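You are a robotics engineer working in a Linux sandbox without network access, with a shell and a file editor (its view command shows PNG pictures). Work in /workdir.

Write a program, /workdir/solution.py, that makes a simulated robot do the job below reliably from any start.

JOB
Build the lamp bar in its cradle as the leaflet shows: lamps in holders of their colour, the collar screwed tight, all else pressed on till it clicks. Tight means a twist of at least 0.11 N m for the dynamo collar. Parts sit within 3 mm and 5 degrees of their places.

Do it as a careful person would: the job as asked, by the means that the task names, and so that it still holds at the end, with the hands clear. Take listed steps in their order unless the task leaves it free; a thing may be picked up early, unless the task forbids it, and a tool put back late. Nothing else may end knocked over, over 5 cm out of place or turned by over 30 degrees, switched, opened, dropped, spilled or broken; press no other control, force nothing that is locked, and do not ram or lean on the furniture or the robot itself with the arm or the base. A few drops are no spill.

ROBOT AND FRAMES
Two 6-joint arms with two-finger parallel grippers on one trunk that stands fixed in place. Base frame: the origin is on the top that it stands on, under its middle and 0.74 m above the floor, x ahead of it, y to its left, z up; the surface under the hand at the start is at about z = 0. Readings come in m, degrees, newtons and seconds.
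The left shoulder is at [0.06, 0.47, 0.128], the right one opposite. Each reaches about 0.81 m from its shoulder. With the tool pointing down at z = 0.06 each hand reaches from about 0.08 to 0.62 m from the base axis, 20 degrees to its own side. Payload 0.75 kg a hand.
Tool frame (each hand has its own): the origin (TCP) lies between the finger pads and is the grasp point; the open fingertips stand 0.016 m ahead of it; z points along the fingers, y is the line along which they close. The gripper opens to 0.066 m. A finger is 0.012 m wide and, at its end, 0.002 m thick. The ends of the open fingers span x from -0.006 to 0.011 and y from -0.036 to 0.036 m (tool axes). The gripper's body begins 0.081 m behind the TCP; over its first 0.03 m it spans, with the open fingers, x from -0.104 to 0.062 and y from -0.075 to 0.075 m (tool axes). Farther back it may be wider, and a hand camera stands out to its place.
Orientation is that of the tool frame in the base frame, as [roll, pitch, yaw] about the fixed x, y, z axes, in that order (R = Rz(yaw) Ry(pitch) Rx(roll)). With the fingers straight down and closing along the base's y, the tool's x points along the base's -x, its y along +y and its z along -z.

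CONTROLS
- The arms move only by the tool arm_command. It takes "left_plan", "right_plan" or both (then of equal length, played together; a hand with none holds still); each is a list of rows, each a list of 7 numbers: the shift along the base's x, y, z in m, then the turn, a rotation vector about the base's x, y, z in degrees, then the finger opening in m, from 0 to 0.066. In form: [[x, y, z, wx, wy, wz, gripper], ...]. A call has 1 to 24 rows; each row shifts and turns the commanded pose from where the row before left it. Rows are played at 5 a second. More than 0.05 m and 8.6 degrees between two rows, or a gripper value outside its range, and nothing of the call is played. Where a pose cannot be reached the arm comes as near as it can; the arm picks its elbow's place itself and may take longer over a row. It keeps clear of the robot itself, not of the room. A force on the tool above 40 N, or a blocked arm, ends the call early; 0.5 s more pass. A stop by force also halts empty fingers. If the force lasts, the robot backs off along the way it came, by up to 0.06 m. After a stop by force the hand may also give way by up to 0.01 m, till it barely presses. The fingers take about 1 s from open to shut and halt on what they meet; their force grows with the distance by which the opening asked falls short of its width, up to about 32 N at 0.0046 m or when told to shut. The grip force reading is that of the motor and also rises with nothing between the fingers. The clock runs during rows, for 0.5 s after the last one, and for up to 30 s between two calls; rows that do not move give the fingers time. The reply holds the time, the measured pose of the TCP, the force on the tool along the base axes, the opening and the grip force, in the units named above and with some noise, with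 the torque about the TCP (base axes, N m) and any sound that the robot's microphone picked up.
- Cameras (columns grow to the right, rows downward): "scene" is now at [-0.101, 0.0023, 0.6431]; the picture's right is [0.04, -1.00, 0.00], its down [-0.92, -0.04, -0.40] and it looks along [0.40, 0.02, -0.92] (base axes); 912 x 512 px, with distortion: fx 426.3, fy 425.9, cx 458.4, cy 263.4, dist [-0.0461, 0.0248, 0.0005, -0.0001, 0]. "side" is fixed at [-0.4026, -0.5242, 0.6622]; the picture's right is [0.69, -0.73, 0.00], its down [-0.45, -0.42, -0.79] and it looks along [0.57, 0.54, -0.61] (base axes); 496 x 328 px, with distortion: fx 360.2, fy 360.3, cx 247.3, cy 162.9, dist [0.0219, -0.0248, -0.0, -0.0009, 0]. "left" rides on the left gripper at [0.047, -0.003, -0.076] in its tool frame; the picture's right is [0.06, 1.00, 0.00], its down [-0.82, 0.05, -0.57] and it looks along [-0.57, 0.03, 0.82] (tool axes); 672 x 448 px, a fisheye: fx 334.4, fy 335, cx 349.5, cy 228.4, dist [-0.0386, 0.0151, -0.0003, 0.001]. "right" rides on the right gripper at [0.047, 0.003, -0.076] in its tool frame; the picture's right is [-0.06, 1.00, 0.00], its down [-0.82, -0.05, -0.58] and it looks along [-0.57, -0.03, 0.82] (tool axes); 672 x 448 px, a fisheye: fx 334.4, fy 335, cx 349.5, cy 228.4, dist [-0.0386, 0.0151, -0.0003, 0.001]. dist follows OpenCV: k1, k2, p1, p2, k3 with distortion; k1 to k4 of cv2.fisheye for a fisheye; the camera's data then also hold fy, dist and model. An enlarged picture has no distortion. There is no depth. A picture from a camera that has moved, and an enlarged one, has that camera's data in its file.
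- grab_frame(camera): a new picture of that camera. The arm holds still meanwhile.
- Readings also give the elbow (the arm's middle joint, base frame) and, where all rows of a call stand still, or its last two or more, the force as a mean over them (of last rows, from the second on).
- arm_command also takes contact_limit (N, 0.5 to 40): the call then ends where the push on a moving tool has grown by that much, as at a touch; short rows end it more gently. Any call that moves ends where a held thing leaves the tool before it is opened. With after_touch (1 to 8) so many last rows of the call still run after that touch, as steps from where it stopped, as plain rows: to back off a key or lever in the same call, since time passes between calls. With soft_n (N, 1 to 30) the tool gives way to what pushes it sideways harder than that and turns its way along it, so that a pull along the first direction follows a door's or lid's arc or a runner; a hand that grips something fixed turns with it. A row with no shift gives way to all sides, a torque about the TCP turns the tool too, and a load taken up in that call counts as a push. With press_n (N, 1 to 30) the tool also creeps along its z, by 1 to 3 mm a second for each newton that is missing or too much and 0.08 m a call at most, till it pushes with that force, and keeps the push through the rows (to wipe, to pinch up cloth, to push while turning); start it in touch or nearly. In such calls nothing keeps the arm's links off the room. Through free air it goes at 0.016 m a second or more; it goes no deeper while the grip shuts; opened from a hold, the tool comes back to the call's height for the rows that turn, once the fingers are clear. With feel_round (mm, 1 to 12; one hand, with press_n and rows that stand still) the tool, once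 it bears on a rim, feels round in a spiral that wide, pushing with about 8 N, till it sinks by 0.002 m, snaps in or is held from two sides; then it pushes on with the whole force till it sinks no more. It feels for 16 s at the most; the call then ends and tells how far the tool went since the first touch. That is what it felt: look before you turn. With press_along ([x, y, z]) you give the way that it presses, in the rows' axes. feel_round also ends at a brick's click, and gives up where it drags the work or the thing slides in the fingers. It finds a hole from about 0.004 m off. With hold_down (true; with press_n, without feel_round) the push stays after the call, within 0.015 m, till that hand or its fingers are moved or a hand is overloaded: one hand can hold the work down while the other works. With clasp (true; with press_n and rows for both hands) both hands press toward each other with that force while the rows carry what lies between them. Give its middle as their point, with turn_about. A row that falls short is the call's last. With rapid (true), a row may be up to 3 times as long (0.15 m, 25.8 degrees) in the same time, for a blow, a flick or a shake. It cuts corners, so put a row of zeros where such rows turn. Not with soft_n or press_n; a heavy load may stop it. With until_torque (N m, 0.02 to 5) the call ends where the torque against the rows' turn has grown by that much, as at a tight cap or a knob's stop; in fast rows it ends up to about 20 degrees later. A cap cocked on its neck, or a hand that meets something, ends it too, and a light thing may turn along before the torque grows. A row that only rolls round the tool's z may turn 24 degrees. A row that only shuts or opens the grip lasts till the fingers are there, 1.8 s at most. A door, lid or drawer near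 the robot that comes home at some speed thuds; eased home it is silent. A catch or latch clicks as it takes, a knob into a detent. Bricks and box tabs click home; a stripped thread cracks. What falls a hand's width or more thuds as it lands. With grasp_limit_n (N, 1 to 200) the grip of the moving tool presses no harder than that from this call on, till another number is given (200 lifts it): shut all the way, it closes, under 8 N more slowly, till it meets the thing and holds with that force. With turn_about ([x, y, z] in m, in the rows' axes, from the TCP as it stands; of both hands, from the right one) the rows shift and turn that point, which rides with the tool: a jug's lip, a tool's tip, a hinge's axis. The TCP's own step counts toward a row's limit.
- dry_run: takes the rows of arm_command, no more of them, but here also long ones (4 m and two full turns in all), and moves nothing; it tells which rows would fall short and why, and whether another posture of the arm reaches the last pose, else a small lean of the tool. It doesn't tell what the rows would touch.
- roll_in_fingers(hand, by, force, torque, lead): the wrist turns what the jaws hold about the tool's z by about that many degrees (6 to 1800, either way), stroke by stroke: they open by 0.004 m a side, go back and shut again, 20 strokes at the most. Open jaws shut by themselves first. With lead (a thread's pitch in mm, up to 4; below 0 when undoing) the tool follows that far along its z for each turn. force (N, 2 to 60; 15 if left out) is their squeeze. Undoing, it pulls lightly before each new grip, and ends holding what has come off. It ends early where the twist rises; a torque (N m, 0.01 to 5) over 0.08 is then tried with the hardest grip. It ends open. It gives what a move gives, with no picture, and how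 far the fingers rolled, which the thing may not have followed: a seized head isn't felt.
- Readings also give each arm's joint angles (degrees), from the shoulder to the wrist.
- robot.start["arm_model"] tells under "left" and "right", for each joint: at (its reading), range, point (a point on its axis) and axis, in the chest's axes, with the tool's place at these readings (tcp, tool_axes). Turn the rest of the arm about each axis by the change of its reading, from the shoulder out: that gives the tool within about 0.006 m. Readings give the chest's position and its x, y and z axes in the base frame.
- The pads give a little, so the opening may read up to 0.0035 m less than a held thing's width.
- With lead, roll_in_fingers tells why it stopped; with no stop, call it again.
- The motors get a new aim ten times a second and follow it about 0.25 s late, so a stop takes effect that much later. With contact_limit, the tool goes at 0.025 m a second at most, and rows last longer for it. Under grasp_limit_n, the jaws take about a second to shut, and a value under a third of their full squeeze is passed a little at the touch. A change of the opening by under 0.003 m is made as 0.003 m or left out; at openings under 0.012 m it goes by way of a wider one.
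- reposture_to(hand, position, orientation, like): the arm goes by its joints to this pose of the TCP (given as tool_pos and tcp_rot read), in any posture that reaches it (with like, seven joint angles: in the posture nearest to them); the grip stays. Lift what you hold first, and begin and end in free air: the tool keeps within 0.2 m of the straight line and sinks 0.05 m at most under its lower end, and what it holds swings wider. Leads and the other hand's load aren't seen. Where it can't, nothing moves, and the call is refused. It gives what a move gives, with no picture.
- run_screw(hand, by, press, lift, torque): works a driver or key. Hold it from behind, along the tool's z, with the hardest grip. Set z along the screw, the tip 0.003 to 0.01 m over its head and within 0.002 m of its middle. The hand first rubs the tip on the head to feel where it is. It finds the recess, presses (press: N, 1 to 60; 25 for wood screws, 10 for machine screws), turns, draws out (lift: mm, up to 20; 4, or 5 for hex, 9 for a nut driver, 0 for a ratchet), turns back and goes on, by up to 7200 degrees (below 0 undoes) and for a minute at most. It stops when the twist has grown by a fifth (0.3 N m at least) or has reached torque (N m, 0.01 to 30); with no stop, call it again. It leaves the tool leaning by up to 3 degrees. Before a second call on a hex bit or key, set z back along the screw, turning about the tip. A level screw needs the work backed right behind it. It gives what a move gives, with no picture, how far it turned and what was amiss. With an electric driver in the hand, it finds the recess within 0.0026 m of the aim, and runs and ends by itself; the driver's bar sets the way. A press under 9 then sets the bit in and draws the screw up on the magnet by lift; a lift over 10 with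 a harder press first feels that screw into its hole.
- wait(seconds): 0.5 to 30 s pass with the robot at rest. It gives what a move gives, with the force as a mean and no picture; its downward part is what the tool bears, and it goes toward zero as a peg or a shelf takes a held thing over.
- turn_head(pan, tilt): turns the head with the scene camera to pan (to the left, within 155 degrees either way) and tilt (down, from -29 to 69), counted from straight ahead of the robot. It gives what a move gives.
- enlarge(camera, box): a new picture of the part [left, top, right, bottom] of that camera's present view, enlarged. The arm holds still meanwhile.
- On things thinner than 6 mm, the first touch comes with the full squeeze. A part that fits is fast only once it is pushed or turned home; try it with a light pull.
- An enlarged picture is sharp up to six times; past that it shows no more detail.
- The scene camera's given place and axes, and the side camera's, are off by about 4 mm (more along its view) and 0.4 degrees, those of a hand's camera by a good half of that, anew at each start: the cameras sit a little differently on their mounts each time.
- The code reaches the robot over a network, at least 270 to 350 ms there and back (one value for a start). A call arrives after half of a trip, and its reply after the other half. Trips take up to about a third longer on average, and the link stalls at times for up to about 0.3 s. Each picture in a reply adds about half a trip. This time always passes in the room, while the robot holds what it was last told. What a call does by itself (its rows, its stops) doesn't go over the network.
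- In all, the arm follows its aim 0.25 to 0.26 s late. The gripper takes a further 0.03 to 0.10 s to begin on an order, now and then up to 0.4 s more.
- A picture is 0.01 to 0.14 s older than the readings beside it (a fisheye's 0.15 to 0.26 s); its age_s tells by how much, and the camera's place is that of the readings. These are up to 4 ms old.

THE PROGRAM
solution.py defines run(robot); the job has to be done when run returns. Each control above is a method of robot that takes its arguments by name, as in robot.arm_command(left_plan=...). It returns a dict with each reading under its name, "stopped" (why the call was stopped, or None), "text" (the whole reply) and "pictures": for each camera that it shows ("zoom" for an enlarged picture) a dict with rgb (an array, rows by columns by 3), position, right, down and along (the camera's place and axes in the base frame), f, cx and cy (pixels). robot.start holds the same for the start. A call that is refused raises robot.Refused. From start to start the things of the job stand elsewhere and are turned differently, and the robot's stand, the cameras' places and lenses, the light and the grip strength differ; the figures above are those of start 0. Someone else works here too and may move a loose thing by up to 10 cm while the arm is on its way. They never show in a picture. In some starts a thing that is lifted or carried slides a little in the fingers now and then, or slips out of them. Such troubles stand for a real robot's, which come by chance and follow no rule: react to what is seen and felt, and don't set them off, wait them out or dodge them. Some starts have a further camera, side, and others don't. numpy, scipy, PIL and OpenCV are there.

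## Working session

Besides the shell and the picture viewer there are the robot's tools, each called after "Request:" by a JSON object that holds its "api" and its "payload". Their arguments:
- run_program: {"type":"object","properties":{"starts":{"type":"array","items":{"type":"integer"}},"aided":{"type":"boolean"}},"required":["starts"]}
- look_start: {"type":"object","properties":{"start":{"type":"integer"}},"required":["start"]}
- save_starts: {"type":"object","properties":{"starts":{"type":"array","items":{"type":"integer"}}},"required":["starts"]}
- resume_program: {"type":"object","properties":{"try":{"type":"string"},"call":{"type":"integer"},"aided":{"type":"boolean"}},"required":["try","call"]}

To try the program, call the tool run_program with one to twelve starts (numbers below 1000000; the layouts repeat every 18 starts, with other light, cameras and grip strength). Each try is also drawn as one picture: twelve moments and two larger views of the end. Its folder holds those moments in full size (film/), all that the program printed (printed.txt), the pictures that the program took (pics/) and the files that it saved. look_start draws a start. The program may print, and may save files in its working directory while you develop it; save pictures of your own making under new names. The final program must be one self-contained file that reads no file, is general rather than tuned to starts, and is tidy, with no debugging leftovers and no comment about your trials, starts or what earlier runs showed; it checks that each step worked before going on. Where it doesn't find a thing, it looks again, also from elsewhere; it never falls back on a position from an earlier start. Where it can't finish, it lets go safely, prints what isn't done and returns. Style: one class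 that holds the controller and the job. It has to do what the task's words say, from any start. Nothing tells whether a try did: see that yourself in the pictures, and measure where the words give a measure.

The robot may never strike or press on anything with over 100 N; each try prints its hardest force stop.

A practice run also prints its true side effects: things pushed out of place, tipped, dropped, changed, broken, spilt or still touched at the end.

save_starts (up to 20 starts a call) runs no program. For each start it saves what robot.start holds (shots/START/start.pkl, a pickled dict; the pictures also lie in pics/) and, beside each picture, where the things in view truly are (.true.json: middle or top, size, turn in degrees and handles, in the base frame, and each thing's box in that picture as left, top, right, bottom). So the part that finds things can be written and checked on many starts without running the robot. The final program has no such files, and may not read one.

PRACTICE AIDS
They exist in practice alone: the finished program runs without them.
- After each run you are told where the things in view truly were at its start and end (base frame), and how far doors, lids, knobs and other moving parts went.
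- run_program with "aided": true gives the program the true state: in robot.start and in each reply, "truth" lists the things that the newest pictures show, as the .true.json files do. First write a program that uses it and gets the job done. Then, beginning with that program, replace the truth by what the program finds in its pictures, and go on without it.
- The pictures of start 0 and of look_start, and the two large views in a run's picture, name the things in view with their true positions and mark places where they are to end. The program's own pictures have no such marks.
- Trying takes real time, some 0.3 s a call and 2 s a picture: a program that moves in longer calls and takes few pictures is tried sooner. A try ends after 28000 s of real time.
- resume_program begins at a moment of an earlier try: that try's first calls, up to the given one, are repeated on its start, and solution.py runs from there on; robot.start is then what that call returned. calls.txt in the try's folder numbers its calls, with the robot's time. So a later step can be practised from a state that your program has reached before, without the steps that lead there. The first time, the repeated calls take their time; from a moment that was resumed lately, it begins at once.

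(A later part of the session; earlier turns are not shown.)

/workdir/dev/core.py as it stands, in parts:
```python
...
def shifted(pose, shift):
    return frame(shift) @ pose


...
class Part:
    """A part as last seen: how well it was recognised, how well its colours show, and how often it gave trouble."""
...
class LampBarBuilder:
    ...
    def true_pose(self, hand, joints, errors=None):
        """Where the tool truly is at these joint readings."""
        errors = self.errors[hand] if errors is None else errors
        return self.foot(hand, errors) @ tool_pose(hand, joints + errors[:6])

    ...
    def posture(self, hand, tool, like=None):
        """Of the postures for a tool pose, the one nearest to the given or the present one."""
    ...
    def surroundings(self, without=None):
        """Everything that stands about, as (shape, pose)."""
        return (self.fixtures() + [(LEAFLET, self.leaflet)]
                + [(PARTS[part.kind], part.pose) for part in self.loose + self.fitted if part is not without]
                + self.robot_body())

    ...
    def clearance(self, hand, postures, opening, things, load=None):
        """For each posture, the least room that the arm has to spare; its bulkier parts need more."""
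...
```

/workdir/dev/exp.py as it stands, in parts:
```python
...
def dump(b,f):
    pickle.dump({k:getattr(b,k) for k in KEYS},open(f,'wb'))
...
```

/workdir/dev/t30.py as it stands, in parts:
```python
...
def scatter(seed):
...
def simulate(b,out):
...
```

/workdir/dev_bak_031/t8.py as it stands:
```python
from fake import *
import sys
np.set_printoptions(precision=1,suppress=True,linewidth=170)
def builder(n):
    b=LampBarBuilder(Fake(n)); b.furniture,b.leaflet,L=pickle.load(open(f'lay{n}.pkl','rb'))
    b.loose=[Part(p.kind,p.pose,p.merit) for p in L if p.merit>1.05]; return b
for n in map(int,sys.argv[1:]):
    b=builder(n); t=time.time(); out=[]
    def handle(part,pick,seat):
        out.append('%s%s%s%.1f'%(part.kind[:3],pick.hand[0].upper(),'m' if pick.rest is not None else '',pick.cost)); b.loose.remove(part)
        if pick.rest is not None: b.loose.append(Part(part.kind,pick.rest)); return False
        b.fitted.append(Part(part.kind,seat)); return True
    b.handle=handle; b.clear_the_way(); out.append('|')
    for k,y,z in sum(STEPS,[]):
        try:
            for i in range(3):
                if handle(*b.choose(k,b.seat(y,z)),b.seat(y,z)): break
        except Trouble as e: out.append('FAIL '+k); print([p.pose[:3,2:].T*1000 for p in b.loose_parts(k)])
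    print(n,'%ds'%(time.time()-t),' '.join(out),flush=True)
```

```bash
cd /workdir/dev; cat p7_job.py
```

```text
    # ------------------------------------------------------------ handling a part

    def held_pose(self):
        return self.tool(self.held.hand) @ self.held.in_hand

    def relax(self, hand):
        """Puts the motors' aim where the arm stands, so that it presses on nothing."""
        joints = self.joints(hand)
        self.drive(hand, [joints - joint_give(joints)[0]], pace=0.4)
        self.strain[hand] = 0

    def rise(self, hand, height=HOVER):
        self.line(hand, above(self.tool(hand), height))

    def lower(self, hand, goal, heights, point=np.zeros(3), tolerance=0.9 * MM):
        """Comes down toward a pose, pausing at heights above it till a point of the tool is over its place.

        Tells whether the way was free.
        """
        for height in heights:
            for attempt in range(5):
                stage, push = above(goal, height + 1.5 * MM * (attempt == 0)), self.reply[hand + "_force"][2]
                stopped = self.line(hand, stage, pace=0.4)
                miss = self.miss(hand, stage, point)
                self.trace("lower", height / MM, miss / MM, self.reply[hand + "_force"])
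                if stopped or (miss[2] < -2 * MM and self.reply[hand + "_force"][2] > max(push, 2) + 3):
                    return False
                if norm(miss[:2]) < tolerance * (1 + 0.2 * attempt) and miss[2] > -4 * MM:
                    break
        return True

    def sight(self, hand, part):
        """Where the hand's camera sees a part that is expected below it."""
        thing = PARTS[part.kind]
        spot = middle_of(thing, part.pose)
        view = self.look(hand, spot, 3 * thing.radius + 0.01)
        for other, pose in self.surroundings(without=part):
            hide(view.free, view, other, pose, within=norm(spot - view.pose[:3, 3]) - thing.radius)
        pose, merit = self.refit(view, part.kind, part.pose, 3 * MM, 1500)
        if merit < 1.5:
            other = self.match(view, middle_of(thing, pose), part.kind)[1]
            other, other_merit = self.refit(view, part.kind, other, 2 * MM, 600)
            if other_merit > merit + 0.05:
                pose, merit = other, other_merit
        self.trace("sight", view, part.kind, pose, part.pose, merit)
        if merit < 1.0:
            self.loose.remove(part)
            raise Trouble(f"the {part.kind} is not where it was")
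        return pose

    def take(self, part, pick):
        """Takes hold of a part; or, if it lies otherwise than the pick supposes, only notes how it lies."""
        hand, kind, width = pick.hand, part.kind, self.pinch_width(part.kind, pick.grasp)
        for other in SIDE.keys() - {hand}:
            self.park(other)
        self.opening[hand] = pick.opening
        self.travel(hand, self.posture(hand, above(part.pose @ pick.grasp, HOVER), pick.posture))
        before, part.pose = part.pose, self.sight(hand, part)
        goal = (part.pose if kind in ("blinker", "propeller") else aligned(before, part.pose)) @ pick.grasp
        shift = middle_of(PARTS[kind], part.pose) - middle_of(PARTS[kind], before)
        if norm(shift) > 8 * MM or norm(difference(before @ pick.grasp, goal)[3:]) > 8 * DEG:
            return False
        heights = [0.012, 0.005] if kind == "propeller" else [0.012]
        if not self.lower(hand, goal, heights, tolerance=min(1.5 * MM, (pick.opening - width) / 5)):
            raise Trouble(f"something is in the way of the {kind}")
        self.line(hand, goal, pace=0.25)
        if norm(self.miss(hand, goal)[:2]) > 2.2 * MM > abs(self.miss(hand, goal)[2]):
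            self.line(hand, goal, pace=0.25)
        self.trace("down", self.miss(hand, goal) / MM, self.reply[hand + "_force"])
        self.relax(hand)
        shut, tool = self.grip(hand, 0), self.tool(hand)
        self.trace("shut", shut / MM, self.miss(hand, goal) / MM)
        if abs(shut + 1.2 * MM - width) > 2.5 * MM:
            self.grip(hand, pick.opening)
            raise Trouble(f"the {kind} is not between the fingers as it should be")
        slip = frame((inverse(goal) @ tool)[:3, 3] * [1, 0, 1])
        self.loose.remove(part)
        self.held = SimpleNamespace(hand=hand, kind=kind, in_hand=inverse(goal @ slip) @ part.pose, width=shut,
                                    origin=(part.pose, pick.posture))
        return True

    def check_grip(self):
        held = self.held
        if self.reply[held.hand + "_gripper_width"] < held.width / 2:
            self.held = None
            raise Trouble(f"the {held.kind} slipped out of the fingers")

    def show_pins(self):
        """Turns the held part's pins toward the head's camera and measures how they are turned about its axis."""
        held, eye = self.held, self.wide["scene"].pose[:3, 3]
        spot = self.seat(0, 200)[:3, 3] + [0.02, -0.12 * SIDE[held.hand], 0]
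        poses = (frame(spot) @ turned(EZ, bearing(spot - eye)) @ turned(EY, np.arccos(unit(spot - eye)[2]))
                 @ np.array([frame(turn=35 * DEG * way) @ turned(EZ, roll * DEG)
                             for way in circle(8) for roll in range(0, 360, 30)]))
        postures = self.postures(held.hand, poses @ inverse(held.in_hand)).reshape(-1, 6)
        postures = postures[joint_room(postures) > 5 * DEG]
        postures = postures[self.clearance(held.hand, postures, 0.03, self.surroundings()) > 0.02]
        for posture in sorted(postures, key=lambda joints: norm(joints - self.joints(held.hand)))[:15:5]:
            self.travel(held.hand, posture)
            self.check_grip()
            pose = self.held_pose()
            view = self.look("scene", pose[:3, 3], 0.06)
            roll, match = pin_roll(view, pose)
            self.trace("pins", view, held.kind, pose @ turned(EZ, roll), pose, roll / DEG, match)
            if match > 0.6:
                held.in_hand = held.in_hand @ turned(EZ, roll)
                return
        raise Trouble("the pins are not to be seen")

    def loosen(self):
        """Stops pressing and opens the fingers a little."""
        self.relax(self.held.hand)
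        self.grip(self.held.hand, self.held.width + 0.008)

    def let_go(self):
        """Lifts the hand off the held part."""
        hand = self.held.hand
        if not self.opening[hand]:
            self.loosen()
        self.held = None
        self.rise(hand)

    def put_down(self, rest, posture):
        """Lays the held part down in a resting pose, and gives the pose in which it is left."""
        hand, tool = self.held.hand, rest @ inverse(self.held.in_hand)
        self.travel(hand, self.posture(hand, above(tool, HOVER), posture))
        self.check_grip()
        self.lower(hand, tool, [0.006], tolerance=3 * MM)
        self.push(rest, [1])
        left = shifted(rest, (self.held_pose() - rest)[:3, 3] * [1, 1, 0])
        self.let_go()
        return left

    # ------------------------------------------------------------ fitting a part

    def locate_seat(self, view, seat, spread):
        """How far off a view shows a seat, going by the board and all that stands on it nearby."""
        bar, view = self.furniture["bar"], self.without_held(view)
        thing = self.built_up([part for part in self.fitted if norm(part.pose[:2, 3] - seat[:2, 3]) < 0.1])

        def sightings(steps):
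            return [(view, inverse(view.pose) @ moved(seat, steps) @ inverse(seat) @ bar, thing)]

        steps, _, share = fit_edges(sightings, np.multiply(spread, [MM] * 3 + [DEG] * 3), (8, 6, 4, 3, 2, 2))
        self.trace("seat", view, thing, moved(seat, steps) @ inverse(seat) @ bar, seat, steps / ([MM] * 3 + [DEG] * 3), share)
        return steps[:3] * (share > 0.2)

    def measure_hold(self, seat):
        """Measures, with the hand's camera and the head's, how the held part sits in the fingers.

        Gives the shift from where the arm's readings put the seat to where it is seen.
        """
        held, thing = self.held, PARTS[self.held.kind]
        tool, pose, width = self.tool(held.hand), self.held_pose(), np.clip(2.5 * thing.radius, 0.07, 0.12)
        close, far = [self.look(camera, middle_of(thing, pose), width, held=True) for camera in (held.hand, "scene")]
        offset = self.locate_seat(self.look(held.hand), seat, [1.2, 1.2, 1.2, 0.5, 0.5, 0.5])
        far.pose = shifted(far.pose, offset - self.locate_seat(far, seat, [0.8, 0.6, 0.2, 0.02, 0.02, 0.2]))
        far.slack = MM * tool[:3, 1]
        found = locate_held([close, far], held.kind, pose, tool)
        held.in_hand = inverse(tool) @ found
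        aside = lay_on_edges([far], thing, found, doubts([1.7 * far.slack]), (5, 4, 3, 2))[0]
        self.trace("hold", close, held.kind, found, pose, (aside - found)[:3, 3] / MM)
        self.trace("hold2", far, held.kind, aside, pose, offset)
        return offset - (aside - found)[:3, 3]

    def bring(self, seat):
        """Holds the part over its seat; gives the pose that it is to have there, by this arm's readings."""
        held = self.held
        for _ in range(3):
            before = held.in_hand
            costs, places, postures = self.fits(held.kind, held.hand, inverse(before), seat, self.surroundings(), -MM)
            best = np.argmin(costs + 0.1 * norm(postures - self.joints(held.hand)))
            self.trace("bring", costs[best], postures[best] / DEG)
            if not np.isfinite(costs[best]):
                break
            hover = above(places[best] @ inverse(before), (STAGES[held.kind][0] + 11) * MM)
            self.travel(held.hand, self.posture(held.hand, hover, postures[best]))
            self.check_grip()
            offset = self.measure_hold(seat)
            change = difference(before, held.in_hand)
            if norm(change[:3]) < 5 * MM and norm(change[3:]) < 6 * DEG:
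                return shifted(places[best], offset)
        raise Trouble(f"the {held.kind} cannot be fitted as it is held")

    def bear(self, goal, force):
        """Aims the held part at a pose and pushes it straight down with a force."""
        hand, in_hand = self.held.hand, self.held.in_hand
        strain = joint_loads(hand, self.joints(hand), in_hand[:3, 3], -force * EZ) / STIFFNESS
        self.line(hand, goal @ inverse(in_hand), pace=0.15, strain=strain)
        self.trace("bear", force, self.held_pose()[2, 3] / MM, difference(goal, self.held_pose()) / ([MM] * 3 + [DEG] * 3),
                   self.reply[hand + "_force"], self.reply[hand + "_gripper_width"] / MM, self.clicks[self.station])
        self.check_grip()

    def height_over(self, place):
        return self.held_pose()[2, 3] - place[2, 3]

    def clicked(self):
        """Whether the part at hand has snapped in, and so has anything beneath it that came undone."""
        return self.clicks[self.station] > 0

    def push(self, place, forces):
        """Pushes the held part toward its place with each force till it sinks no more, or till it clicks."""
        for force in forces:
            for _ in range(12):
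                height = self.height_over(place)
                if self.clicked() or height < -5 * MM:
                    return
                self.bear(shifted(place, max(height - 4 * MM, -2 * MM) * EZ), force)
                if self.height_over(place) > height - 2 * MM:
                    break

    def enter(self, place):
        """Lowers the held part, pushing harder only while it sinks; tells whether it has found its way in."""
        held = self.held
        self.lower(held.hand, place @ inverse(held.in_hand), np.array(STAGES[held.kind]) * MM, held.in_hand[:3, 3])
        for force in 1, 4, 8:
            height = self.height_over(place)
            self.push(place, [force])
            if self.clicked() or self.height_over(place) < CATCH[held.kind] * MM:
                return True
            if self.height_over(place) > height - 0.3 * MM:
                break
        self.relax(held.hand)
        return self.height_over(place) < CATCH[held.kind] * MM

    def regrip(self, place):
        """Shuts the fingers on a part in its seat again; higher up, if they had slid down it."""
        hand = self.held.hand
        if self.height_over(place) < 2 * MM:
            self.rise(hand, 3.5 * MM - self.height_over(place))
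        self.grip(hand, 0)
        self.trace("ease", self.reply[hand + "_gripper_width"] / MM, self.height_over(place) / MM)
        self.check_grip()

    def rock(self, place):
        """Rocks the held part each way under a hard push, going on in a way as long as that lets it sink."""
        closing = self.tool(self.held.hand)[:3, 1]
        for axis, sign in product([closing, np.cross(EZ, closing), EZ], (1, -1)):
            for _ in range(3):
                height, rocked = self.height_over(place), moved(place, np.append(np.zeros(3), sign * 3 * DEG * axis))
                self.push(rocked, [27])
                if self.height_over(place) > height - 0.4 * MM:
                    break
                place = rocked

    def press_home(self, place):
        """Pushes ever harder, and late also rocks the part; tells whether it has clicked and stays so, let go.

        Between pushes the part is gripped afresh, so that it can straighten.
        """
        limits = [32, 32, 32] if self.held.kind == "propeller" else [17, 23, 32, 32]
        for attempt, limit in enumerate(limits):
            self.push(place, [force for force in (7, 12, 17, 23, 29, 32) if force <= limit])
            if attempt == len(limits) - 2:
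                self.rock(place)
            self.loosen()
            if self.clicked():
                return True
            self.regrip(place)
            place = shifted(self.held_pose(), -self.height_over(place) * EZ)
        return False

    def withdraw(self, place):
        """Draws the held part back in small steps; stops, and tells so with False, if the board comes along."""
        hand, thing = self.held.hand, self.built_up(self.fitted)
        points = carry(self.furniture["bar"], np.vstack([solid.rims[:, :3] for solid in thing.solids]))
        points = points[norm(points - place[:3, 3]) < 0.11]
        view, lifted = self.without_held(self.look(hand)), 0
        for _ in range(20):
            start = self.held_pose()
            if self.height_over(place) > (STAGES[self.held.kind][0] + 3) * MM:
                break
            self.rise(hand, 4.5 * MM)
            before, view, step = view, self.without_held(self.look(hand)), (self.held_pose() - start)[:3, 3]
            lifted += max(followed(before, view, points, step) - 0.1, 0) * step[2]
            self.trace("withdraw", self.height_over(place) / MM, step / MM, lifted / MM)
            if lifted > 2.2 * MM:
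                return False
        return True

    def settle(self, place, entered):
        """Presses a part that has entered its seat home, or else takes it out again; tells whether it stays.

        A part that holds fast under the pull is pressed once more and left.
        """
        if entered and (self.held.kind == "collar" or self.press_home(place)):
            return True
        place = shifted(place, (self.held_pose() - place)[:3, 3] * [1, 1, 0])
        for _ in range(2):
            if self.withdraw(place):
                return False
            if self.press_home(place):
                return True
        print(f"{self.held.kind}: it holds fast, but no click was heard")
        return True

    def fit(self, seat):
        """Sets the held part into its seat till it clicks, or the collar onto its thread."""
        held = self.held
        if held.kind == "dynamo":
            self.show_pins()
        for along, across in SEARCH:
            place = self.bring(seat)
            sight = unit((place[:3, 3] - self.camera_now(held.hand).pose[:3, 3]) * [1, 1, 0])
            trial = shifted(place, (along * sight + across * np.cross(EZ, sight)) * MM)
            self.trace("try", along, across, sight)
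            if self.settle(trial, self.enter(trial)):
                self.trace("seated", difference(place, self.held_pose()) / ([MM] * 3 + [DEG] * 3), self.clicks[self.station])
                return
            self.rise(held.hand, 0.008)
            self.check_grip()
            if not self.board_is_level():
                raise Trouble("the board has come up in its cradle")
        raise Trouble(f"the {held.kind} does not go into its seat")

    def roll_collar(self, hand, seat, by):
        """Takes the collar afresh from above and rolls it; tells how many degrees, and whether it got tight."""
        over = self.posture(hand, leaning(seat[:3, 3] + 0.075 * EZ, 0, 0, 0), self.PARKED)
        self.opening[hand] = 0.056
        self.travel(hand, np.append(over[:5], -SIDE[hand] * np.sign(by) * 150 * DEG))
        goal = leaning(seat[:3, 3] + 0.046 * EZ, bearing(self.tool(hand)[:3, 0]), 0, 0)
        self.lower(hand, goal, [0.016, 0], tolerance=1.5 * MM)
        self.relax(hand)
        reply = self.call("roll_in_fingers", hand=hand, by=by, force=15, torque=COLLAR_TORQUE,
                          lead=COLLAR_PITCH * int(np.sign(by)))
        self.trace("rolled", reply["fingers rolled"], reply["stopped"], self.tool(hand)[:3, 3] / MM, self.clicks[self.station])
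        self.aim[hand] = self.joints(hand) - joint_give(self.joints(hand))[0]
        self.opening[hand], tool = FULLY_OPEN, self.tool(hand)
        self.line(hand, shifted(tool, seat[:3, 3] + 0.075 * EZ - tool[:3, 3]))
        return reply["fingers rolled"], "twist" in str(reply["stopped"])

    def screw_tight(self, hand, seat):
        """Screws the collar down till it holds the torque at once; if that comes too soon, it is backed off."""
        total = 0
        for _ in range(14):
            rolled, tight = self.roll_collar(hand, seat, 1440)
            total += rolled
            if tight and rolled < 30:
                self.park(hand)
                if total > 0.75 * COLLAR_THREAD or self.look_in_seat("collar", seat)[0][2, 3] < seat[2, 3] + 3 * MM:
                    return
                total = max(total + self.roll_collar(hand, seat, -400)[0], 0)
        raise Trouble("the collar does not get tight")

    # ------------------------------------------------------------ the job

    def set_aside(self):
        """Puts the held part down on a free spot, as nearly at rest as its hold allows."""
        held, things = self.held, self.surroundings()
        pick = SimpleNamespace(cost=0, hand=held.hand, grasp=inverse(held.in_hand))
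        spots = self.free_spots(held.hand, things)
        for tilt in np.array([0] * (held.kind in STANDING) + [90, 65, 115, 40, 20]) * DEG:
            options = self.put_downs(held.kind, pick, spots, tilt, things)
            if options:
                best = min(options, key=lambda option: option.cost + self.restlessness * self.chance.random())
                return self.put_down(best.rest, best.rest_posture)
        rest = leaning(spots[0], bearing(SHOULDER[held.hand] - spots[0]), 0, 0) @ held.in_hand
        return self.put_down(shifted(rest, -carry(rest, PARTS[held.kind].hull)[:, 2].min() * EZ), self.PARKED)

    def recover(self):
        """Gets back to empty hands and parked arms."""
        for hand in SIDE:
            if self.tool(hand)[2, 3] < 0.13:
                with suppress(Trouble):
                    self.relax(hand)
                    self.rise(hand)
        for attempt in range(5):
            with suppress(Trouble):
                if self.held:
                    self.check_grip()
                    if attempt == 2:
                        self.put_down(*self.held.origin)
                    else:
                        self.set_aside()
        for hand in SIDE:
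            try:
                self.park(hand)
            except Trouble:
                with suppress(Trouble):
                    self.rise(hand, 0.12)
                self.follow(hand, [self.PARKED])

    def start_over(self, kind, seat, trouble):
        """After a trouble: empties the hands and looks at everything again, also into the seat."""
        print(f"{kind}: {trouble}")
        self.restlessness += 0.3
        if self.clicked():
            self.leave_fitted(kind, seat)
        self.recover()
        if self.held:
            raise Trouble(f"the {kind} cannot be put down")
        self.map_workplace()
        if not self.board_is_level():
            raise Trouble("the board has come out of its place in the cradle")
        pose, merit = self.look_in_seat(kind, seat)
        self.loose = [part for part in self.loose if not part.stands_in(seat)]
        if merit > 1.25 and not self.is_fitted(seat):
            self.loose.append(Part(kind, pose, merit, shows=0))
        self.survey()

    def is_fitted(self, seat):
        return any(np.allclose(part.pose, seat) for part in self.fitted)

    def leave_fitted(self, kind, seat):
        self.fitted.append(Part(kind, seat))
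        if kind != "collar":
            self.clicks[self.station] = 0
        if self.held:
            self.let_go()

    def handle(self, part, pick, seat):
        """Carries out a plan: takes a part, and either fits it or puts it down in a better place."""
        self.trace("==", part.kind, part.pose[:3, 3] / MM, pick.hand, pick.cost, "lean", round(np.arccos(np.clip(-pick.grasp[2, 2], -1, 1)) / DEG),
                   "cam", ["side", "top"][int(pick.grasp[2, 0] > 0)], round((pick.opening - self.pinch_width(part.kind, pick.grasp)) / MM),
                   "endwise" * int(abs(pick.grasp[2, 1]) > 0.7), pick.rest is not None and pick.rest[:3, 3] / MM)
        part.failures += 1
        if not self.take(part, pick):
            part.failures -= 0.7
            return
        place = shifted(self.held_pose(), -self.height_over(seat) * EZ)
        if not (part.stands_in(seat) and self.settle(place, self.height_over(seat) < CATCH[part.kind] * MM)):
            self.rise(pick.hand)
            self.check_grip()
            if pick.rest is not None:
                self.loose.append(Part(part.kind, self.put_down(pick.rest, pick.rest_posture)))
                return
            self.fit(seat)
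        self.leave_fitted(part.kind, seat)

    def install(self, kind, seat):
        """Fits a part of a kind in a seat, beginning anew when something goes wrong."""
        self.restlessness = 0
        for _ in range(16):
            if not self.loose_parts(kind):
                self.search(kind)
            try:
                part, pick = self.choose(kind, seat)
                self.handle(part, pick, seat)
            except (Trouble, ValueError) as trouble:
                self.start_over(kind, seat, trouble)
            if self.is_fitted(seat):
                break
        else:
            raise Trouble(f"the {kind} could not be fitted")
        if kind == "collar":
            self.screw_tight(pick.hand, seat)

    def clear_the_way(self):
        """Moves parts away from the bar that would be hard to take once the earlier ones stand on it."""
        bar, seats = self.furniture["bar"], {kind: self.seat(y, z) for step in STEPS for kind, y, z in step}
        for part in sorted(self.loose, key=lambda part: norm(part.pose[:3, 3] - bar[:3, 3])):
            if part not in self.loose or part.kind == "dynamo" or abs((inverse(bar) @ part.pose)[0, 3]) > 0.12:
                continue
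            later = self.fixtures() + [(LEAFLET, self.leaflet)] + self.yet_to_come(part.kind)
            picks = self.picks(part.kind, part.pose, later, to_fit=False)
            overhung = part.kind == "cap" and norm(part.pose[:2, 3] - bar[:2, 3]) < PARTS["propeller"].radius + 0.03
            if overhung or len(picks) < 6 or picks[0].cost > 2.2:
                try:
                    pick = self.plan_move(part.kind, part.pose, seats[part.kind], self.surroundings(without=part))
                    if pick:
                        self.handle(part, pick, seats[part.kind])
                except Trouble as trouble:
                    self.start_over(part.kind, seats[part.kind], trouble)

    def prepare(self):
        """Gets the arms out of the way, finds everything and calibrates the arms."""
        for hand in SIDE:
            self.follow(hand, [self.PARKED])
        for pan, tilt in (0, 63), (0, 54), (20, 63), (-20, 63):
            if not self.furniture:
                self.call("turn_head", pan=pan, tilt=tilt)
                with suppress(Trouble):
                    self.map_workplace()
        if not self.furniture:
            raise Trouble("the bar is not to be seen")
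        self.survey()
        for hand in SIDE:
            self.calibrate_arm(hand)
        self.clear_the_way()

    def build(self):
        todo = [place for step in STEPS for place in step]
        try:
            self.prepare()
            while todo:
                kind, self.station, height = todo[0]
                self.install(kind, self.seat(self.station, height))
                todo.pop(0)
        except Exception as trouble:
            print(f"Stopping: {trouble}")
        if self.furniture:
            self.recover()
        print("Not done: " + ", ".join(kind for kind, _, _ in todo) if todo else "The lamp bar is built.")

    def trace(self, *args):
        pass


def run(robot):
    LampBarBuilder(robot).build()
```

```bash
cd /workdir/dev; pkill -f t30.py; cat t8.py; cat > t31.py <<'E'
from t30 import *
import pickle
n=int(sys.argv[1]); b=scatter(n); out=[]
old=b.route; fails=[]
def route(h,s,g,o,load=None):
    r=old(h,s,g,o,load)
    if r is None:
        th=b.surroundings()
        ends=b.clearance(h,np.array([s,g]),o,th,load)
        print('FAIL',h,np.round(s/DEG),np.round(g/DEG),'tool',np.round(b.true_pose(h,s)[:3,3]*1000),np.round(b.true_pose(h,g)[:3,3]*1000),'ends',np.round(ends*1000,1),load is not None,flush=True)
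        fails.append((h,s,g,o,load,[(p.kind,p.pose) for p in b.loose],[(p.kind,p.pose) for p in b.fitted])); pickle.dump(fails,open(f'/tmp/rf{n}.pkl','wb'))
    return r
b.route=route
simulate(b,out); print(out)
E
export OMP_NUM_THREADS=1; (timeout 500 python t31.py 107 > /tmp/a107.txt 2>&1 &); timeout 400 python t31.py 108; sleep 100; cat /tmp/a107.txt
```

```text
from fake import *
import sys
np.set_printoptions(precision=1,suppress=True,linewidth=170)
def builder(n):
    F=Fake(n); b=LampBarBuilder(F); b.furniture,b.leaflet,L=pickle.load(open(f'lay{n}.pkl','rb')); b.wide['scene']=make_view(F.wide)
    b.loose=[Part(p.kind,p.pose,p.merit) for p in L if p.merit>1.05]; return b
if __name__=='__main__':
  for n in map(int,sys.argv[1:]):
    b=builder(n); t=time.time(); out=[]
    def handle(part,pick,seat):
        ex=round((pick.opening-b.pinch_width(part.kind,pick.grasp))/MM)
        out.append('%s%s%s%s%s%.1f'%(part.kind[:3],pick.hand[0].upper(),'m' if pick.rest is not None else 'st'[int(pick.grasp[2,0]>0.1)],'E'*int(abs(pick.grasp[2,1])>.7),{16:'',9:"'",5:'"'}[ex],pick.cost)); b.loose.remove(part)
        if pick.rest is not None: b.loose.append(Part(part.kind,pick.rest)); return False
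        b.fitted.append(Part(part.kind,seat)); return True
    b.handle=handle; b.clear_the_way(); out.append('|')
    for k,y,z in sum(STEPS,[]):
        try:
            for i in range(4):
                if handle(*b.choose(k,b.seat(y,z)),b.seat(y,z)): break
            else: out.append('LOOP')
        except Trouble as e: out.append('FAIL '+k); print([p.pose[:3,2:].T*1000 for p in b.loose_parts(k)])
    print(n,'%ds'%(time.time()-t),' '.join(out),flush=True)
FAIL left [ 47.   3. 124. -12.  73. -24.] [113.  52.  46. -30.  76. -99.] tool [257. 317.  59.] [ -88. -114.   52.] ends [26.5 20.7] True
FAIL left [ 58.  12. 114. -12.  24.  19.] [113.  52.  45. -30.  76.  80.] tool [322.  88.  56.] [ -84. -117.   56.] ends [31.1 19.1] True
FAIL left [ 58.  12. 114. -12.  24.  19.] [113.  52.  45. -30.  76.  80.] tool [322.  88.  56.] [ -84. -117.   56.] ends [31.1 19.1] True
FAIL left [ 58.  12. 114. -12.  24.  19.] [113.  52.  45. -30.  76.  80.] tool [322.  88.  56.] [ -84. -117.   56.] ends [31.1 19.1] True
FAIL left [ 58.  12. 114. -12.  24.  19.] [113.  52.  45. -30.  76.  80.] tool [322.  88.  56.] [ -84. -117.   56.] ends [31.1 19.1] True
['[yel carry]', '[len carry]', '[len carry]', '[len carry]', '[len carry]']
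FAIL left [109.  21. 101.   0.  88.   0.] [ 90.  51.  47.  13.  54. 153.] tool [-43. 171.  54.] [  24. -191.   54.] ends [ 4.1 14.9] True
FAIL left [  5. -15.  95.   0.  90.   0.] [109.  21. 101.   0.  88.   0.] tool [369. 443. 288.] [-43. 171.  54.] ends [101.9   4.1] False
FAIL left [  5. -15.  95.   0.  90.   0.] [109.  21. 101.   0.  88.   0.] tool [369. 443. 288.] [-43. 171.  54.] ends [101.9   4.1] False
FAIL left [  5. -15.  95.   0.  90.   0.] [109.  21. 101.   0.  88.   0.] tool [369. 443. 288.] [-43. 171.  54.] ends [101.9   4.1] False
FAIL left [  5. -15.  95.   0.  90.   0.] [109.  21. 101.   0.  88.   0.] tool [369. 443. 288.] [-43. 171.  54.] ends [101.9   4.1] False
FAIL left [  5. -15.  95.   0.  90.   0.] [109.  21. 101.   0.  88.   0.] tool [369. 443. 288.] [-43. 171.  54.] ends [101.9   4.1] False
FAIL left [  5. -15.  95.   0.  90.   0.] [109.  21. 101.   0.  88.   0.] tool [369. 443. 288.] [-43. 171.  54.] ends [101.9   4.1] False
```

```bash
cd /workdir/dev; cat p1_geo.py | sed -n 1,229p
```

```text
"""Builds the lamp bar in its cradle, step by step as the leaflet shows.

The cameras and both arms are first calibrated on the cradle and the racks. Parts are found by
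colour and located by fitting their outlines. A lying part is picked with the hand leaning one
way and set upright by leaning the other way; where that cannot be done from where it lies, it
is first laid down somewhere better. Lengths are in metres and angles in radians, except in the
tables of shapes, which are in millimetres.
"""
from collections import Counter
from contextlib import suppress
from dataclasses import dataclass
from functools import lru_cache
from itertools import product
from types import SimpleNamespace

import cv2
import numpy as np
from scipy.optimize import least_squares
from scipy.spatial import ConvexHull
from scipy.spatial.transform import Rotation

MM, DEG = 1e-3, np.pi / 180
EX, EY, EZ = np.eye(3)

# ---------------------------------------------------------------- geometry


def frame(position=(0, 0, 0), turn=(0, 0, 0)):
    """Poses (4 x 4) from positions and rotation vectors; both may be arrays of them."""
    position, turn = np.broadcast_arrays(np.asarray(position, float), np.asarray(turn, float))
    pose = np.zeros(position.shape[:-1] + (4, 4))
    pose[..., :3, :3] = Rotation.from_rotvec(np.array(turn.reshape(-1, 3))).as_matrix().reshape(turn.shape + (3,))
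    pose[..., :3, 3] = position
    pose[..., 3, 3] = 1
    return pose


def turned(axis, angle):
    return frame(turn=np.multiply.outer(angle, axis))


def nudge(steps):
    """Poses from six numbers each: a shift and a rotation vector."""
    return frame(steps[..., :3], steps[..., 3:6])


def shifted(pose, shift):
    return frame(shift) @ pose


def inverse(pose):
    return np.linalg.inv(pose)


def carry(pose, points):
    """Points (n x 3) moved by one pose or by each of an array of poses."""
    return points @ np.swapaxes(pose[..., :3, :3], -1, -2) + pose[..., None, :3, 3]


def difference(start, end):
    """The shift and the rotation vector, in base axes, that lead from one pose to another."""
    turn = Rotation.from_matrix(end[..., :3, :3] @ np.swapaxes(start[..., :3, :3], -1, -2))
    return np.concatenate([end[..., :3, 3] - start[..., :3, 3], turn.as_rotvec()], -1)


def moved(pose, steps):
    """The pose shifted and turned about its own origin, in base axes."""
    return frame(pose[:3, 3] + steps[..., :3], steps[..., 3:6]) @ frame(-pose[:3, 3]) @ pose


def aligned(pose, other):
    """The pose brought to the other's origin and axis with no turn about that axis."""
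    return moved(pose, np.append(other[:3, 3] - pose[:3, 3], np.cross(pose[:3, 2], other[:3, 2])))


def norm(vectors):
    return np.linalg.norm(vectors, axis=-1)


def unit(vectors):
    return vectors / (norm(vectors)[..., None] + 1e-12)


def dot(a, b):
    return (a * b).sum(-1)


def circle(count):
    angles = np.arange(count) * 2 * np.pi / count
    return np.stack([np.cos(angles), np.sin(angles), 0 * angles], -1)


def ramp(value, low, high):
    return np.clip((value - low) / (high - low), 0, 1)


def leaning(position, heading, lean, roll):
    """A tool pose with the hand leaning toward a heading; at no roll its camera is on that side."""
    return frame(position) @ turned(EZ, heading) @ turned(EY, lean) @ turned(EX, np.pi) @ turned(EZ, roll)


def above(tool, height):
    """Tool poses raised as steeply as can be with neither finger moving toward what lies between them."""
    closing = tool[..., :3, 1]
    return shifted(tool, height * unit(EZ - closing * closing[..., 2:]))


def bearing(vector):
    return np.arctan2(vector[..., 1], vector[..., 0])


def middle_of(thing, pose):
    return carry(pose, thing.middle[None])[..., 0, :]


# ---------------------------------------------------------------- the arms

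SIDE = {"left": -1, "right": 1}
SHOULDER = {"left": np.array([0.06, 0.47, 0.128]), "right": np.array([0.06, -0.47, 0.128])}
UPPER_ARM, UPPER_BEND, FOREARM, HAND_LENGTH = 0.3059, np.arctan(0.2), 0.3, 0.2
JOINT_RANGE = np.array([[-175, 175], [-104, 70], [2, 178], [-175, 175], [-105, 126], [-175, 175]]) * DEG
FLANGE = turned(EY, 90 * DEG)
STIFFNESS = np.array([80, 265, 227, 52, 87, 30.0])
FULLY_OPEN, FINGERTIP, PAD_MIDDLE = 0.066, 0.016, 0.0025


def arm_links(hand, joints):
    """Elbow, wrist and tool pose for joint angles (... x 6)."""
    side, q = SIDE[hand], np.moveaxis(joints, -1, 0)
    waist = shifted(turned(EZ, side * q[0]), SHOULDER[hand])
    elbow = waist @ turned(EY, q[1] + UPPER_BEND) @ frame(UPPER_ARM * EZ)
    wrist = elbow @ turned(EY, q[2] - UPPER_BEND - np.pi / 2) @ frame(FOREARM * EX)
    tool = wrist @ turned(EX, side * q[3]) @ turned(EY, q[4]) @ turned(EX, side * q[5])
    return elbow[..., :3, 3], wrist[..., :3, 3], tool @ FLANGE @ frame(HAND_LENGTH * EZ)


def upper_arm_corners(hand, joints):
    """The two sides (... x 2 x 3) of the upper arm's bend, which stands out backward."""
    upper = shifted(turned(EZ, SIDE[hand] * joints[..., 0]), SHOULDER[hand]) @ turned(EY, joints[..., 1])
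    return carry(upper, np.array([[0.01, 0.04, 0.3], [0.01, -0.04, 0.3]]))


def tool_pose(hand, joints):
    return arm_links(hand, joints)[2]


def solve_arm(hand, tool):
    """Both sets of joint angles (... x 2 x 6) for tool poses; nan where out of reach."""
    side = SIDE[hand]
    wrist = tool[..., :3, 3] - HAND_LENGTH * tool[..., :3, 2] - SHOULDER[hand]
    out, up, span = norm(wrist[..., :2]), wrist[..., 2], norm(wrist)
    cosine = (UPPER_ARM ** 2 + span ** 2 - FOREARM ** 2) / (2 * UPPER_ARM * span)
    waist = np.arctan2(wrist[..., 1], wrist[..., 0])
    upper = np.arctan2(out, up) - np.arccos(np.clip(cosine, -1, 1))
    lower = np.arctan2(out - UPPER_ARM * np.sin(upper), up - UPPER_ARM * np.cos(upper))
    rest = np.swapaxes(turned(EZ, waist) @ turned(EY, lower - np.pi / 2), -1, -2)[..., :3, :3]
    rest = rest @ tool[..., :3, :3] @ FLANGE[:3, :3].T
    joints = np.stack([np.stack([
        side * waist, upper - UPPER_BEND, lower - upper + UPPER_BEND,
        side * np.arctan2(flip * rest[..., 1, 0], -flip * rest[..., 2, 0]),
        flip * np.arccos(np.clip(rest[..., 0, 0], -1, 1)),
        side * np.arctan2(flip * rest[..., 0, 1], flip * rest[..., 0, 2])], -1) for flip in (1, -1)], -2)
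    joints[cosine >= 1] = np.nan
    return joints


def joint_room(joints):
    """How far the nearest joint is from the end of its range (negative: beyond it or out of reach)."""
    room = np.minimum(joints - JOINT_RANGE[:, 0], JOINT_RANGE[:, 1] - joints).min(-1)
    return np.nan_to_num(room, nan=-1.0)


def joint_give(joints):
    """How far each joint sags under the arm's weight, and how far it sticks behind its aim."""
    upper = joints[1] + UPPER_BEND
    out = UPPER_ARM * np.sin(upper) + FOREARM * np.sin(joints[1] + joints[2])
    sag = np.array([0, 0.1 + 2.3 * out, 0.5, 0, 0, 0])
    stick = np.array([0.26, 0.15 + 1.2 * out, 0.52, 0.2, 0.15, 0.25])
    return sag * DEG, stick * DEG


def joint_loads(hand, joints, point, force):
    """The torques with which the joints (... x 6) push a point of the tool with a force."""
    spots = carry(tool_pose(hand, joints[..., None, :] + 1e-4 * np.vstack([np.zeros(6), np.eye(6)])), point[None])
    return (spots[..., 1:, 0, :] - spots[..., :1, 0, :]) @ force / 1e-4


def hand_pieces(opening):
    """The gripper as convex pieces, each given by two cross sections (z, x from, x to, y from, y to)."""
    gap = opening / MM / 2
    pieces = [[(-81, -23, 23, -75, 75), (-112, -23, 23, -75, 75)],
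              [(-112, -30, 30, -30, 30), (-215, -30, 30, -30, 30)],
              [(-68, 42, 56, -9, 9), (-88, 20, 63, -9, 9)],
              [(-95, -95, -50, -27, 27), (-128, -108, -25, -27, 27)],
              [(-128, -108, -25, -27, 27), (-148, -70, -25, -27, 27)]]
    finger = [(16, -4, 9, 0, 2), (-32, -21, 23, 5, 26), (-50, -27, 29, 7, 30), (-81, -23, 23, 9, 30)]
    for side in (1, -1):
        cuts = [(z, x0, x1, side * (gap + y0), side * (gap + y1)) for z, x0, x1, y0, y1 in finger]
        pieces += [list(pair) for pair in zip(cuts, cuts[1:])]
    return np.array(pieces) * MM


def inside_hand(points, opening):
    """Which points, given in the tool's frame, lie within the gripper."""
    first, second = np.swapaxes(hand_pieces(opening), 0, 1)
    x, y, z = np.moveaxis(points[..., None, :], -1, 0)
    share = (z - first[:, 0]) / (second[:, 0] - first[:, 0])
    _, x0, x1, y0, y1 = np.moveaxis(first + share[..., None] * (second - first), -1, 0)
    return ((share > 0) & (share < 1) & (x > x0) & (x < x1) & ((y - y0) * (y - y1) < 0)).any(-1)


def piece_points(piece, spacing):
    """Points on the skin of one piece of the gripper."""
    points = []
    for share in np.linspace(0, 1, int(abs(piece[1, 0] - piece[0, 0]) / spacing) + 2):
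        z, x0, x1, y0, y1 = piece[0] + share * (piece[1] - piece[0])
        x, y = np.meshgrid(*[np.linspace(a, b, int(abs(b - a) / spacing) + 2) for a, b in ((x0, x1), (y0, y1))])
        skin = np.ones(x.shape, bool)
        skin[1:-1, 1:-1] = share in (0, 1)
        points.append(np.stack([x[skin], y[skin], np.full(skin.sum(), z)], -1))
    return np.vstack(points)


@lru_cache
def hand_points(opening):
    """Points all over the gripper, closer together at the fingertips."""
    return np.vstack([piece_points(piece, 4 * MM if piece[0, 0] > 0 else 12 * MM) for piece in hand_pieces(opening)])
```

```bash
cd /workdir/dev; cat p2_shapes.py | sed -n 95,210p; grep -n "def robot_body" -A14 p5_seeing.py; cat /tmp/a107.txt
```

```text
def shrunk(thing, by):
    return SimpleNamespace(hull=thing.hull, gap=lambda points: thing.gap(points) + by)


def shape(*solids, creases=True):
    """Solids joined into one thing, with a sample of its skin to compare with the colours in a picture."""
    chance, spots = np.random.default_rng(0), []
    for solid in solids:
        covered = np.any([other.gap(solid.skin[:, :3] + 0.5 * MM * solid.skin[:, 3:6]) < 0
                          for other in solids if other is not solid], 0)
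        share = solid.skin[:, 6] * np.where(covered, 1e-6, 1)
        count = int(30 + 130 * min(solid.weight, 1))
        picks = np.searchsorted(np.cumsum(share) / share.sum(), (np.arange(count) + chance.random(count)) / count)
        spots.append(solid.skin[picks, :6])
    skin = np.vstack([np.vstack([solid.skin[:, :3], solid.rims[:, :3]]) for solid in solids])
    hull, middle = skin[ConvexHull(skin).vertices], np.average(solids[0].skin[:, :3], 0, solids[0].skin[:, 6])
    return SimpleNamespace(solids=solids, spots=spots, creases=creases, hull=hull, middle=middle,
                           radius=norm(hull - middle).max(), cloud=np.vstack([hull, np.vstack(spots)[:, :3]]),
                           gap=lambda points: np.min([solid.gap(points) for solid in solids], 0))


def outline(thing, eye):
    """Points and directions of the edges that show from an eye, all in the thing's own frame."""
    points, tangents, trust = [], [], []
    for solid in thing.solids:
        spot, along, first, second = np.split(solid.rims, 4, axis=1)
        sharp = thing.creases & (dot(first, second) < 0.3)
        first, second = dot(first, eye - spot) > 0, dot(second, eye - spot) > 0
        shows = (first != second) | (first & second & sharp)
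        points.append(spot[shows])
        tangents.append(along[shows])
        trust.append(np.where(first != second, 1, 0.5)[shows])
        radius, z, outward, upward = solid.sides[solid.sides[:, 2] > 0.05].T
        sight = eye - solid.centre
        cosine = (radius - upward * (sight[2] - z) / outward) / norm(sight[:2])
        shows = abs(cosine) < 1
        for side in (1, -1):
            angle = np.arctan2(sight[1], sight[0]) + side * np.arccos(cosine[shows])
            ray = np.stack([np.cos(angle), np.sin(angle), 0 * angle], -1)
            spot = solid.centre + radius[shows, None] * ray + z[shows, None] * EZ
            points.append(spot)
            tangents.append(unit(np.cross(outward[shows, None] * ray + upward[shows, None] * EZ, eye - spot)))
            trust.append(np.ones(len(spot)))
    points, tangents, trust = np.vstack(points), np.vstack(tangents), np.concatenate(trust)
    way = points[:, None] + unit(eye - points)[:, None] * (np.geomspace(0.6, 60, 20) * MM)[:, None]
    shows = np.min([solid.gap(way).min(1) for solid in thing.solids if solid.colour != "glass"], 0) > -0.2 * MM
    return points[shows], tangents[shows], trust[shows]


BOARD_Z, HOLDER_Z, BOSS_Z = 22, 29.8, 32
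HOLDERS = [(85, "yellow"), (125, "green"), (165, "red"), (-85, "yellow"), (-125, "green"), (-165, "red")]
FITTINGS = [rod(colour, 8.85, BOARD_Z, HOLDER_Z, y=y, weight=0.15) for y, colour in HOLDERS]
FITTINGS.append(rod("pale", 14.7, BOARD_Z, BOSS_Z, weight=0.15))
BOARD = block("board", 20.8, 185, 12, BOARD_Z, spacing=8)
# The board is loose in its cradle. It lies level, or else with a long side or an end caught on the rim.
BOARD_POSES = [np.eye(4)] + [
    frame(edge - side * back, side * angle * DEG * axis) @ frame(-edge) for side in (1, -1)
    for edge, back, axis, angle in [(np.array([side * 20.8, 0, 7.8]) * MM, 3 * MM * EX, EY, 15),
                                    (np.array([0, side * 185, 7.8]) * MM, MM * EY, -EX, 1.7)]]
FURNITURE = {
    "bar": shape(block("wood", 36.8, 199, 0, 7.8, spacing=14), BOARD, *FITTINGS,
                 *[block("wood", 5.5, 69.6, 7.8, 18.6, x=x, spacing=12) for x in (27.2, -27.2)],
                 *[block("wood", 15.2, 5.7, 7.8, 18.3, y=y, spacing=12) for y in (191.3, -191.3)], creases=False),
    "lamp rack": shape(block("wood", 50, 130, 0, 6, spacing=12), block("wood", 14, 126, 6, 18, x=-28, spacing=12),
                       *[rod("dark", 4.05, 17.9, 18, x=-28, y=42 * k - 105) for k in range(6)], creases=False),
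    "plug rack": shape(block("wood", 35, 110, 0, 6, spacing=12), block("wood", 18, 45, 6, 16, y=60, spacing=12),
                       creases=False)}
SOCKETS = shape(*FITTINGS)
LEAFLET, LEAFLET_LEAN = shape(block("pale", 1, 210, 0, 300, spacing=12), creases=False), turned(EY, 30 * DEG)
# The table's corners, from the bar. Walls stand behind it and to its left, another workplace to its right.
TABLE, NEIGHBOUR_HEIGHT = np.array([(0.45, 0.6, 0), (0.45, -0.6, 0), (-0.31, -0.6, 0), (-0.31, 0.6, 0)]), 0.33
TRUNK = shape(rod("dark", 54, 0, 45), block("dark", 33, 30, 45, 105, spacing=20),
              *[rod("dark", 28, z, z + 50, x=25 - 0.3 * z) for z in range(105, 500, 50)])
ARM_FOOT = shape(rod("dark", 113, 0, 22), rod("dark", 90, 22, 130), rod("dark", 62, 130, 150),
                 block("dark", 60, 55, 0, 80, x=-140, spacing=20))

BLADES = [blade(heading * DEG) for heading in (60, 180, 300)]
PARTS = {
    "dynamo": shape(rod("metal", 12, 5, 30), rod("dark", 12, 0, 5, weight=0.25),
                    rod("brass", 4.5, 30, 34, weight=0.1), rod("metal", 2, 34, 62, weight=0.35),
                    *[rod("brass", 1.6, -8.5, 0, y=y, weight=0.1) for y in (6, -6)]),
    "collar": shape(lathe("orange", [(0, 0), (19.3, 0), (19.3, 41), (19, 43), (0, 43)]),
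                    rod("dark", 6.2, 43, 43.05, weight=0.2), rod("dark", 14, -0.05, 0, weight=0.2)),
    "blinker": shape(block("blue", 6.65, 8.9, 0.1, 21.9),
                     *[rod("brass", 1.4, -4.7, 0, y=y, weight=0.15) for y in (4.5, -4.5)]),
    "lens": shape(lathe("glass", [(0, 8), (11.9, 8), (11.9, 26), (10, 30.5), (5.5, 33.5), (0, 34)]),
                  rod("white", 12.3, 0, 8, weight=0.6), rod("glass", 9.5, -0.05, 8.05, weight=0)),
    "propeller": shape(rod("pale", 9, 0, 16), rod("dark", 2.6, 16, 16.05, weight=0.02), *BLADES),
    "cap": shape(lathe("red", [(0, 0), (9, 0), (9, 9), (7.95, 14.3), (6.3, 18), (3.5, 21.6), (0, 23.6)])),
    **{colour + " lamp": shape(lathe(colour, [(0, 0), (7.03, 0), (7.03, 13), (5.9, 16.55), (3, 18.7), (0, 18.9)]),
                               lathe("metal", [(0, -11), (2.4, -11), (3.25, -10), (3.25, 0), (0, 0)], weight=0.3))
       for colour in ("red", "green", "yellow")}}
KIT = {kind: 6 if kind == "lens" else 2 if "lamp" in kind else 1 for kind in PARTS}
# How each part may come to rest: its axis' angle from upright and its roll about that axis, in degrees,
# and what is taken off the merit of such a pose for being unlikely.
RESTS = {**dict.fromkeys(PARTS, [(90, 0, 0), (0, 0, -0.12)]), "dynamo": [(90, 0, 0)], "propeller": [(0, 0, 0)],
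         "blinker": [(90, 0, 0), (90, 90, 0), (180, 0, -0.1)], "collar": [(0, 0, 0), (90, 0, -0.1), (180, 0, -0.1)]}
STANDING = ("collar", "propeller")
# Where along its axis each part may be pinched, and how wide it is there.
PINCH = {**dict.fromkeys(PARTS, (0, 13, 14)), "dynamo": (0, 30, 24), "collar": (20, 43, 38), "blinker": (0, 21, 18),
         "lens": (6, 25, 24), "propeller": (2, 16, 18), "cap": (0, 11, 18)}
# How much worse each part's hold is measured when the hand's camera sees it from the top, not from the side.
TOP_VIEW_COST = {**dict.fromkeys(PARTS, 1.2), "lens": 0.6, "dynamo": 0.3, "collar": 0, "propeller": 0.3}
# The turns about its axis in which a part fits its place, where not every one does.
FITTING_TURNS = {"dynamo": (0, 180), "blinker": (0, 180), "propeller": (0, 120, 240)}
# The leaflet's steps: each part's place along the bar and the height at which it seats.
STEPS = [[("dynamo", 0, 32.5)], [("collar", 0, 23.5)], [("blinker", -50, BOARD_Z)],
         [(colour + " lamp", y, HOLDER_Z) for y, colour in HOLDERS], [("lens", y, BOARD_Z) for y, _ in HOLDERS],
         [("propeller", 0, 68.5)], [("cap", 0, 85)]]
# The heights above its seat at which a part is lined up, each a little short of something it has to get past.
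STAGES = {**dict.fromkeys(PARTS, [14]), "dynamo": [11.5], "collar": [74, 55, 44, 30, 16], "blinker": [8],
          "lens": [30, 11], "propeller": [29], "cap": [13]}
# How far above its seat a part that has found its way in may still resist.
CATCH = {**dict.fromkeys(PARTS, 7), "dynamo": 6, "collar": 10, "blinker": 2.7, "lens": 5, "propeller": 24, "cap": 5}
# Offsets at which a seat is tried, along the hand camera's line of sight and across it.
SEARCH = [(0, 0), (0, 0), (1.8, 0), (-1.8, 0), (0, 1.4), (0, -1.4)]
67:    def robot_body():
68-        return [(TRUNK, np.eye(4))] + [(ARM_FOOT, frame(SHOULDER[hand] * [1, 1, 0])) for hand in SIDE]
69-
70-    def learn_table_hue(self, view):
71-        spots = pixels(view, floor_grid(0.01)[15:-15, 20:-20])
72-        tones = lookup(log_colours(cv2.blur(view.rgb, (3, 3))), spots)[lookup(view.free, spots) > 0.99]
73-        hue = self.table_hue.get("scene", np.median(tones[:, :2], 0))
74-        for reach in 0.14, 0.1, 0.08, 0.08:
75-            hue = np.median(np.vstack([hue, tones[norm(tones[:, :2] - hue) < reach, :2]]), 0)
76-        return hue
77-
78-    # ------------------------------------------------------------ the workplace
79-
80-    def find_bar(self, view):
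81-        """The bar's pose, roughly, from the row of its coloured holders."""
FAIL left [109.  21. 101.   0.  88.   0.] [ 90.  51.  47.  13.  54. 153.] tool [-43. 171.  54.] [  24. -191.   54.] ends [ 4.1 14.9] True
FAIL left [  5. -15.  95.   0.  90.   0.] [109.  21. 101.   0.  88.   0.] tool [369. 443. 288.] [-43. 171.  54.] ends [101.9   4.1] False
FAIL left [  5. -15.  95.   0.  90.   0.] [109.  21. 101.   0.  88.   0.] tool [369. 443. 288.] [-43. 171.  54.] ends [101.9   4.1] False
FAIL left [  5. -15.  95.   0.  90.   0.] [109.  21. 101.   0.  88.   0.] tool [369. 443. 288.] [-43. 171.  54.] ends [101.9   4.1] False
FAIL left [  5. -15.  95.   0.  90.   0.] [109.  21. 101.   0.  88.   0.] tool [369. 443. 288.] [-43. 171.  54.] ends [101.9   4.1] False
FAIL left [  5. -15.  95.   0.  90.   0.] [109.  21. 101.   0.  88.   0.] tool [369. 443. 288.] [-43. 171.  54.] ends [101.9   4.1] False
FAIL left [  5. -15.  95.   0.  90.   0.] [109.  21. 101.   0.  88.   0.] tool [369. 443. 288.] [-43. 171.  54.] ends [101.9   4.1] False
FAIL left [  5. -15.  95.   0.  90.   0.] [109.  21. 101.   0.  88.   0.] tool [369. 443. 288.] [-43. 171.  54.] ends [101.9   4.1] False
```

View /workdir/start0/pics/000_side.png

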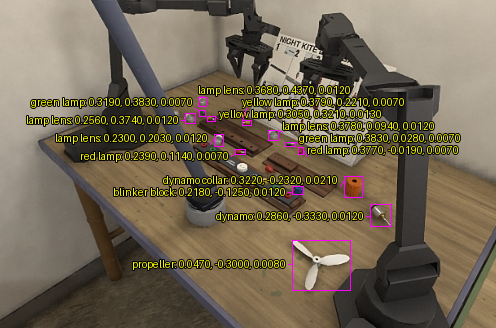

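```bash
cd /workdir/dev; pkill -f t31.py; cat > t32.py <<'E'
from t30 import *
import pickle
n=int(sys.argv[1]); k=int(sys.argv[2]); b=scatter(n)
h,s,g,o,load,L,F=pickle.load(open(f'/tmp/rf{n}.pkl','rb'))[k]
b.loose=[Part(*p) for p in L]; b.fitted=[Part(*p) for p in F]
th=b.surroundings(); names=['bar','lr','pr','leaf']+[p.kind for p in b.loose+b.fitted]+['trunk','footL','footR']
def who(q):
    c=[b.clearance(h,q[None],o,[t],load)[0] for t in th]; e=b.clearance(h,q[None],o,[],load)[0]
    i=np.argmin(c); return names[i] if c[i]<e else 'table', round(min(c[i],e)*1000,1)
print('goal',who(g)); tool=b.true_pose(h,g)
for r in (0.02,0.04,0.08,0.14,0.2):
    q=b.posture(h,shifted(tool,r*EZ),g); print(r,np.round(q/DEG),who(q))
for t in np.linspace(0,1,12): print(round(t,2),who(s+t*(g-s)))
print(b.route(h,s,g,o,load))
E
OMP_NUM_THREADS=1 python t32.py 107 1
```

```text
goal ('trunk', np.float64(4.1))
0.02 [109.  19. 100.   0.  91.   0.] ('trunk', np.float64(3.4))
0.04 [109.  17.  98.   0.  94.   0.] ('trunk', np.float64(-1.6))
0.08 [109.  14.  94.   0. 101.   0.] ('trunk', np.float64(-1.5))
0.14 [109.  12.  86.   0. 112.   0.] ('trunk', np.float64(-10.2))
0.2 [109.  11.  76.   0. 123.   0.] ('trunk', np.float64(-14.7))
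0.0 ('table', np.float64(101.9))
0.09 ('table', np.float64(95.2))
0.18 ('table', np.float64(97.3))
0.27 ('table', np.float64(104.9))
0.36 ('leaf', np.float64(115.6))
0.45 ('table', np.float64(136.7))
0.55 ('table', np.float64(142.4))
0.64 ('table', np.float64(120.7))
0.73 ('trunk', np.float64(65.3))
0.82 ('trunk', np.float64(2.8))
0.91 ('trunk', np.float64(-29.3))
1.0 ('trunk', np.float64(4.1))
None
```

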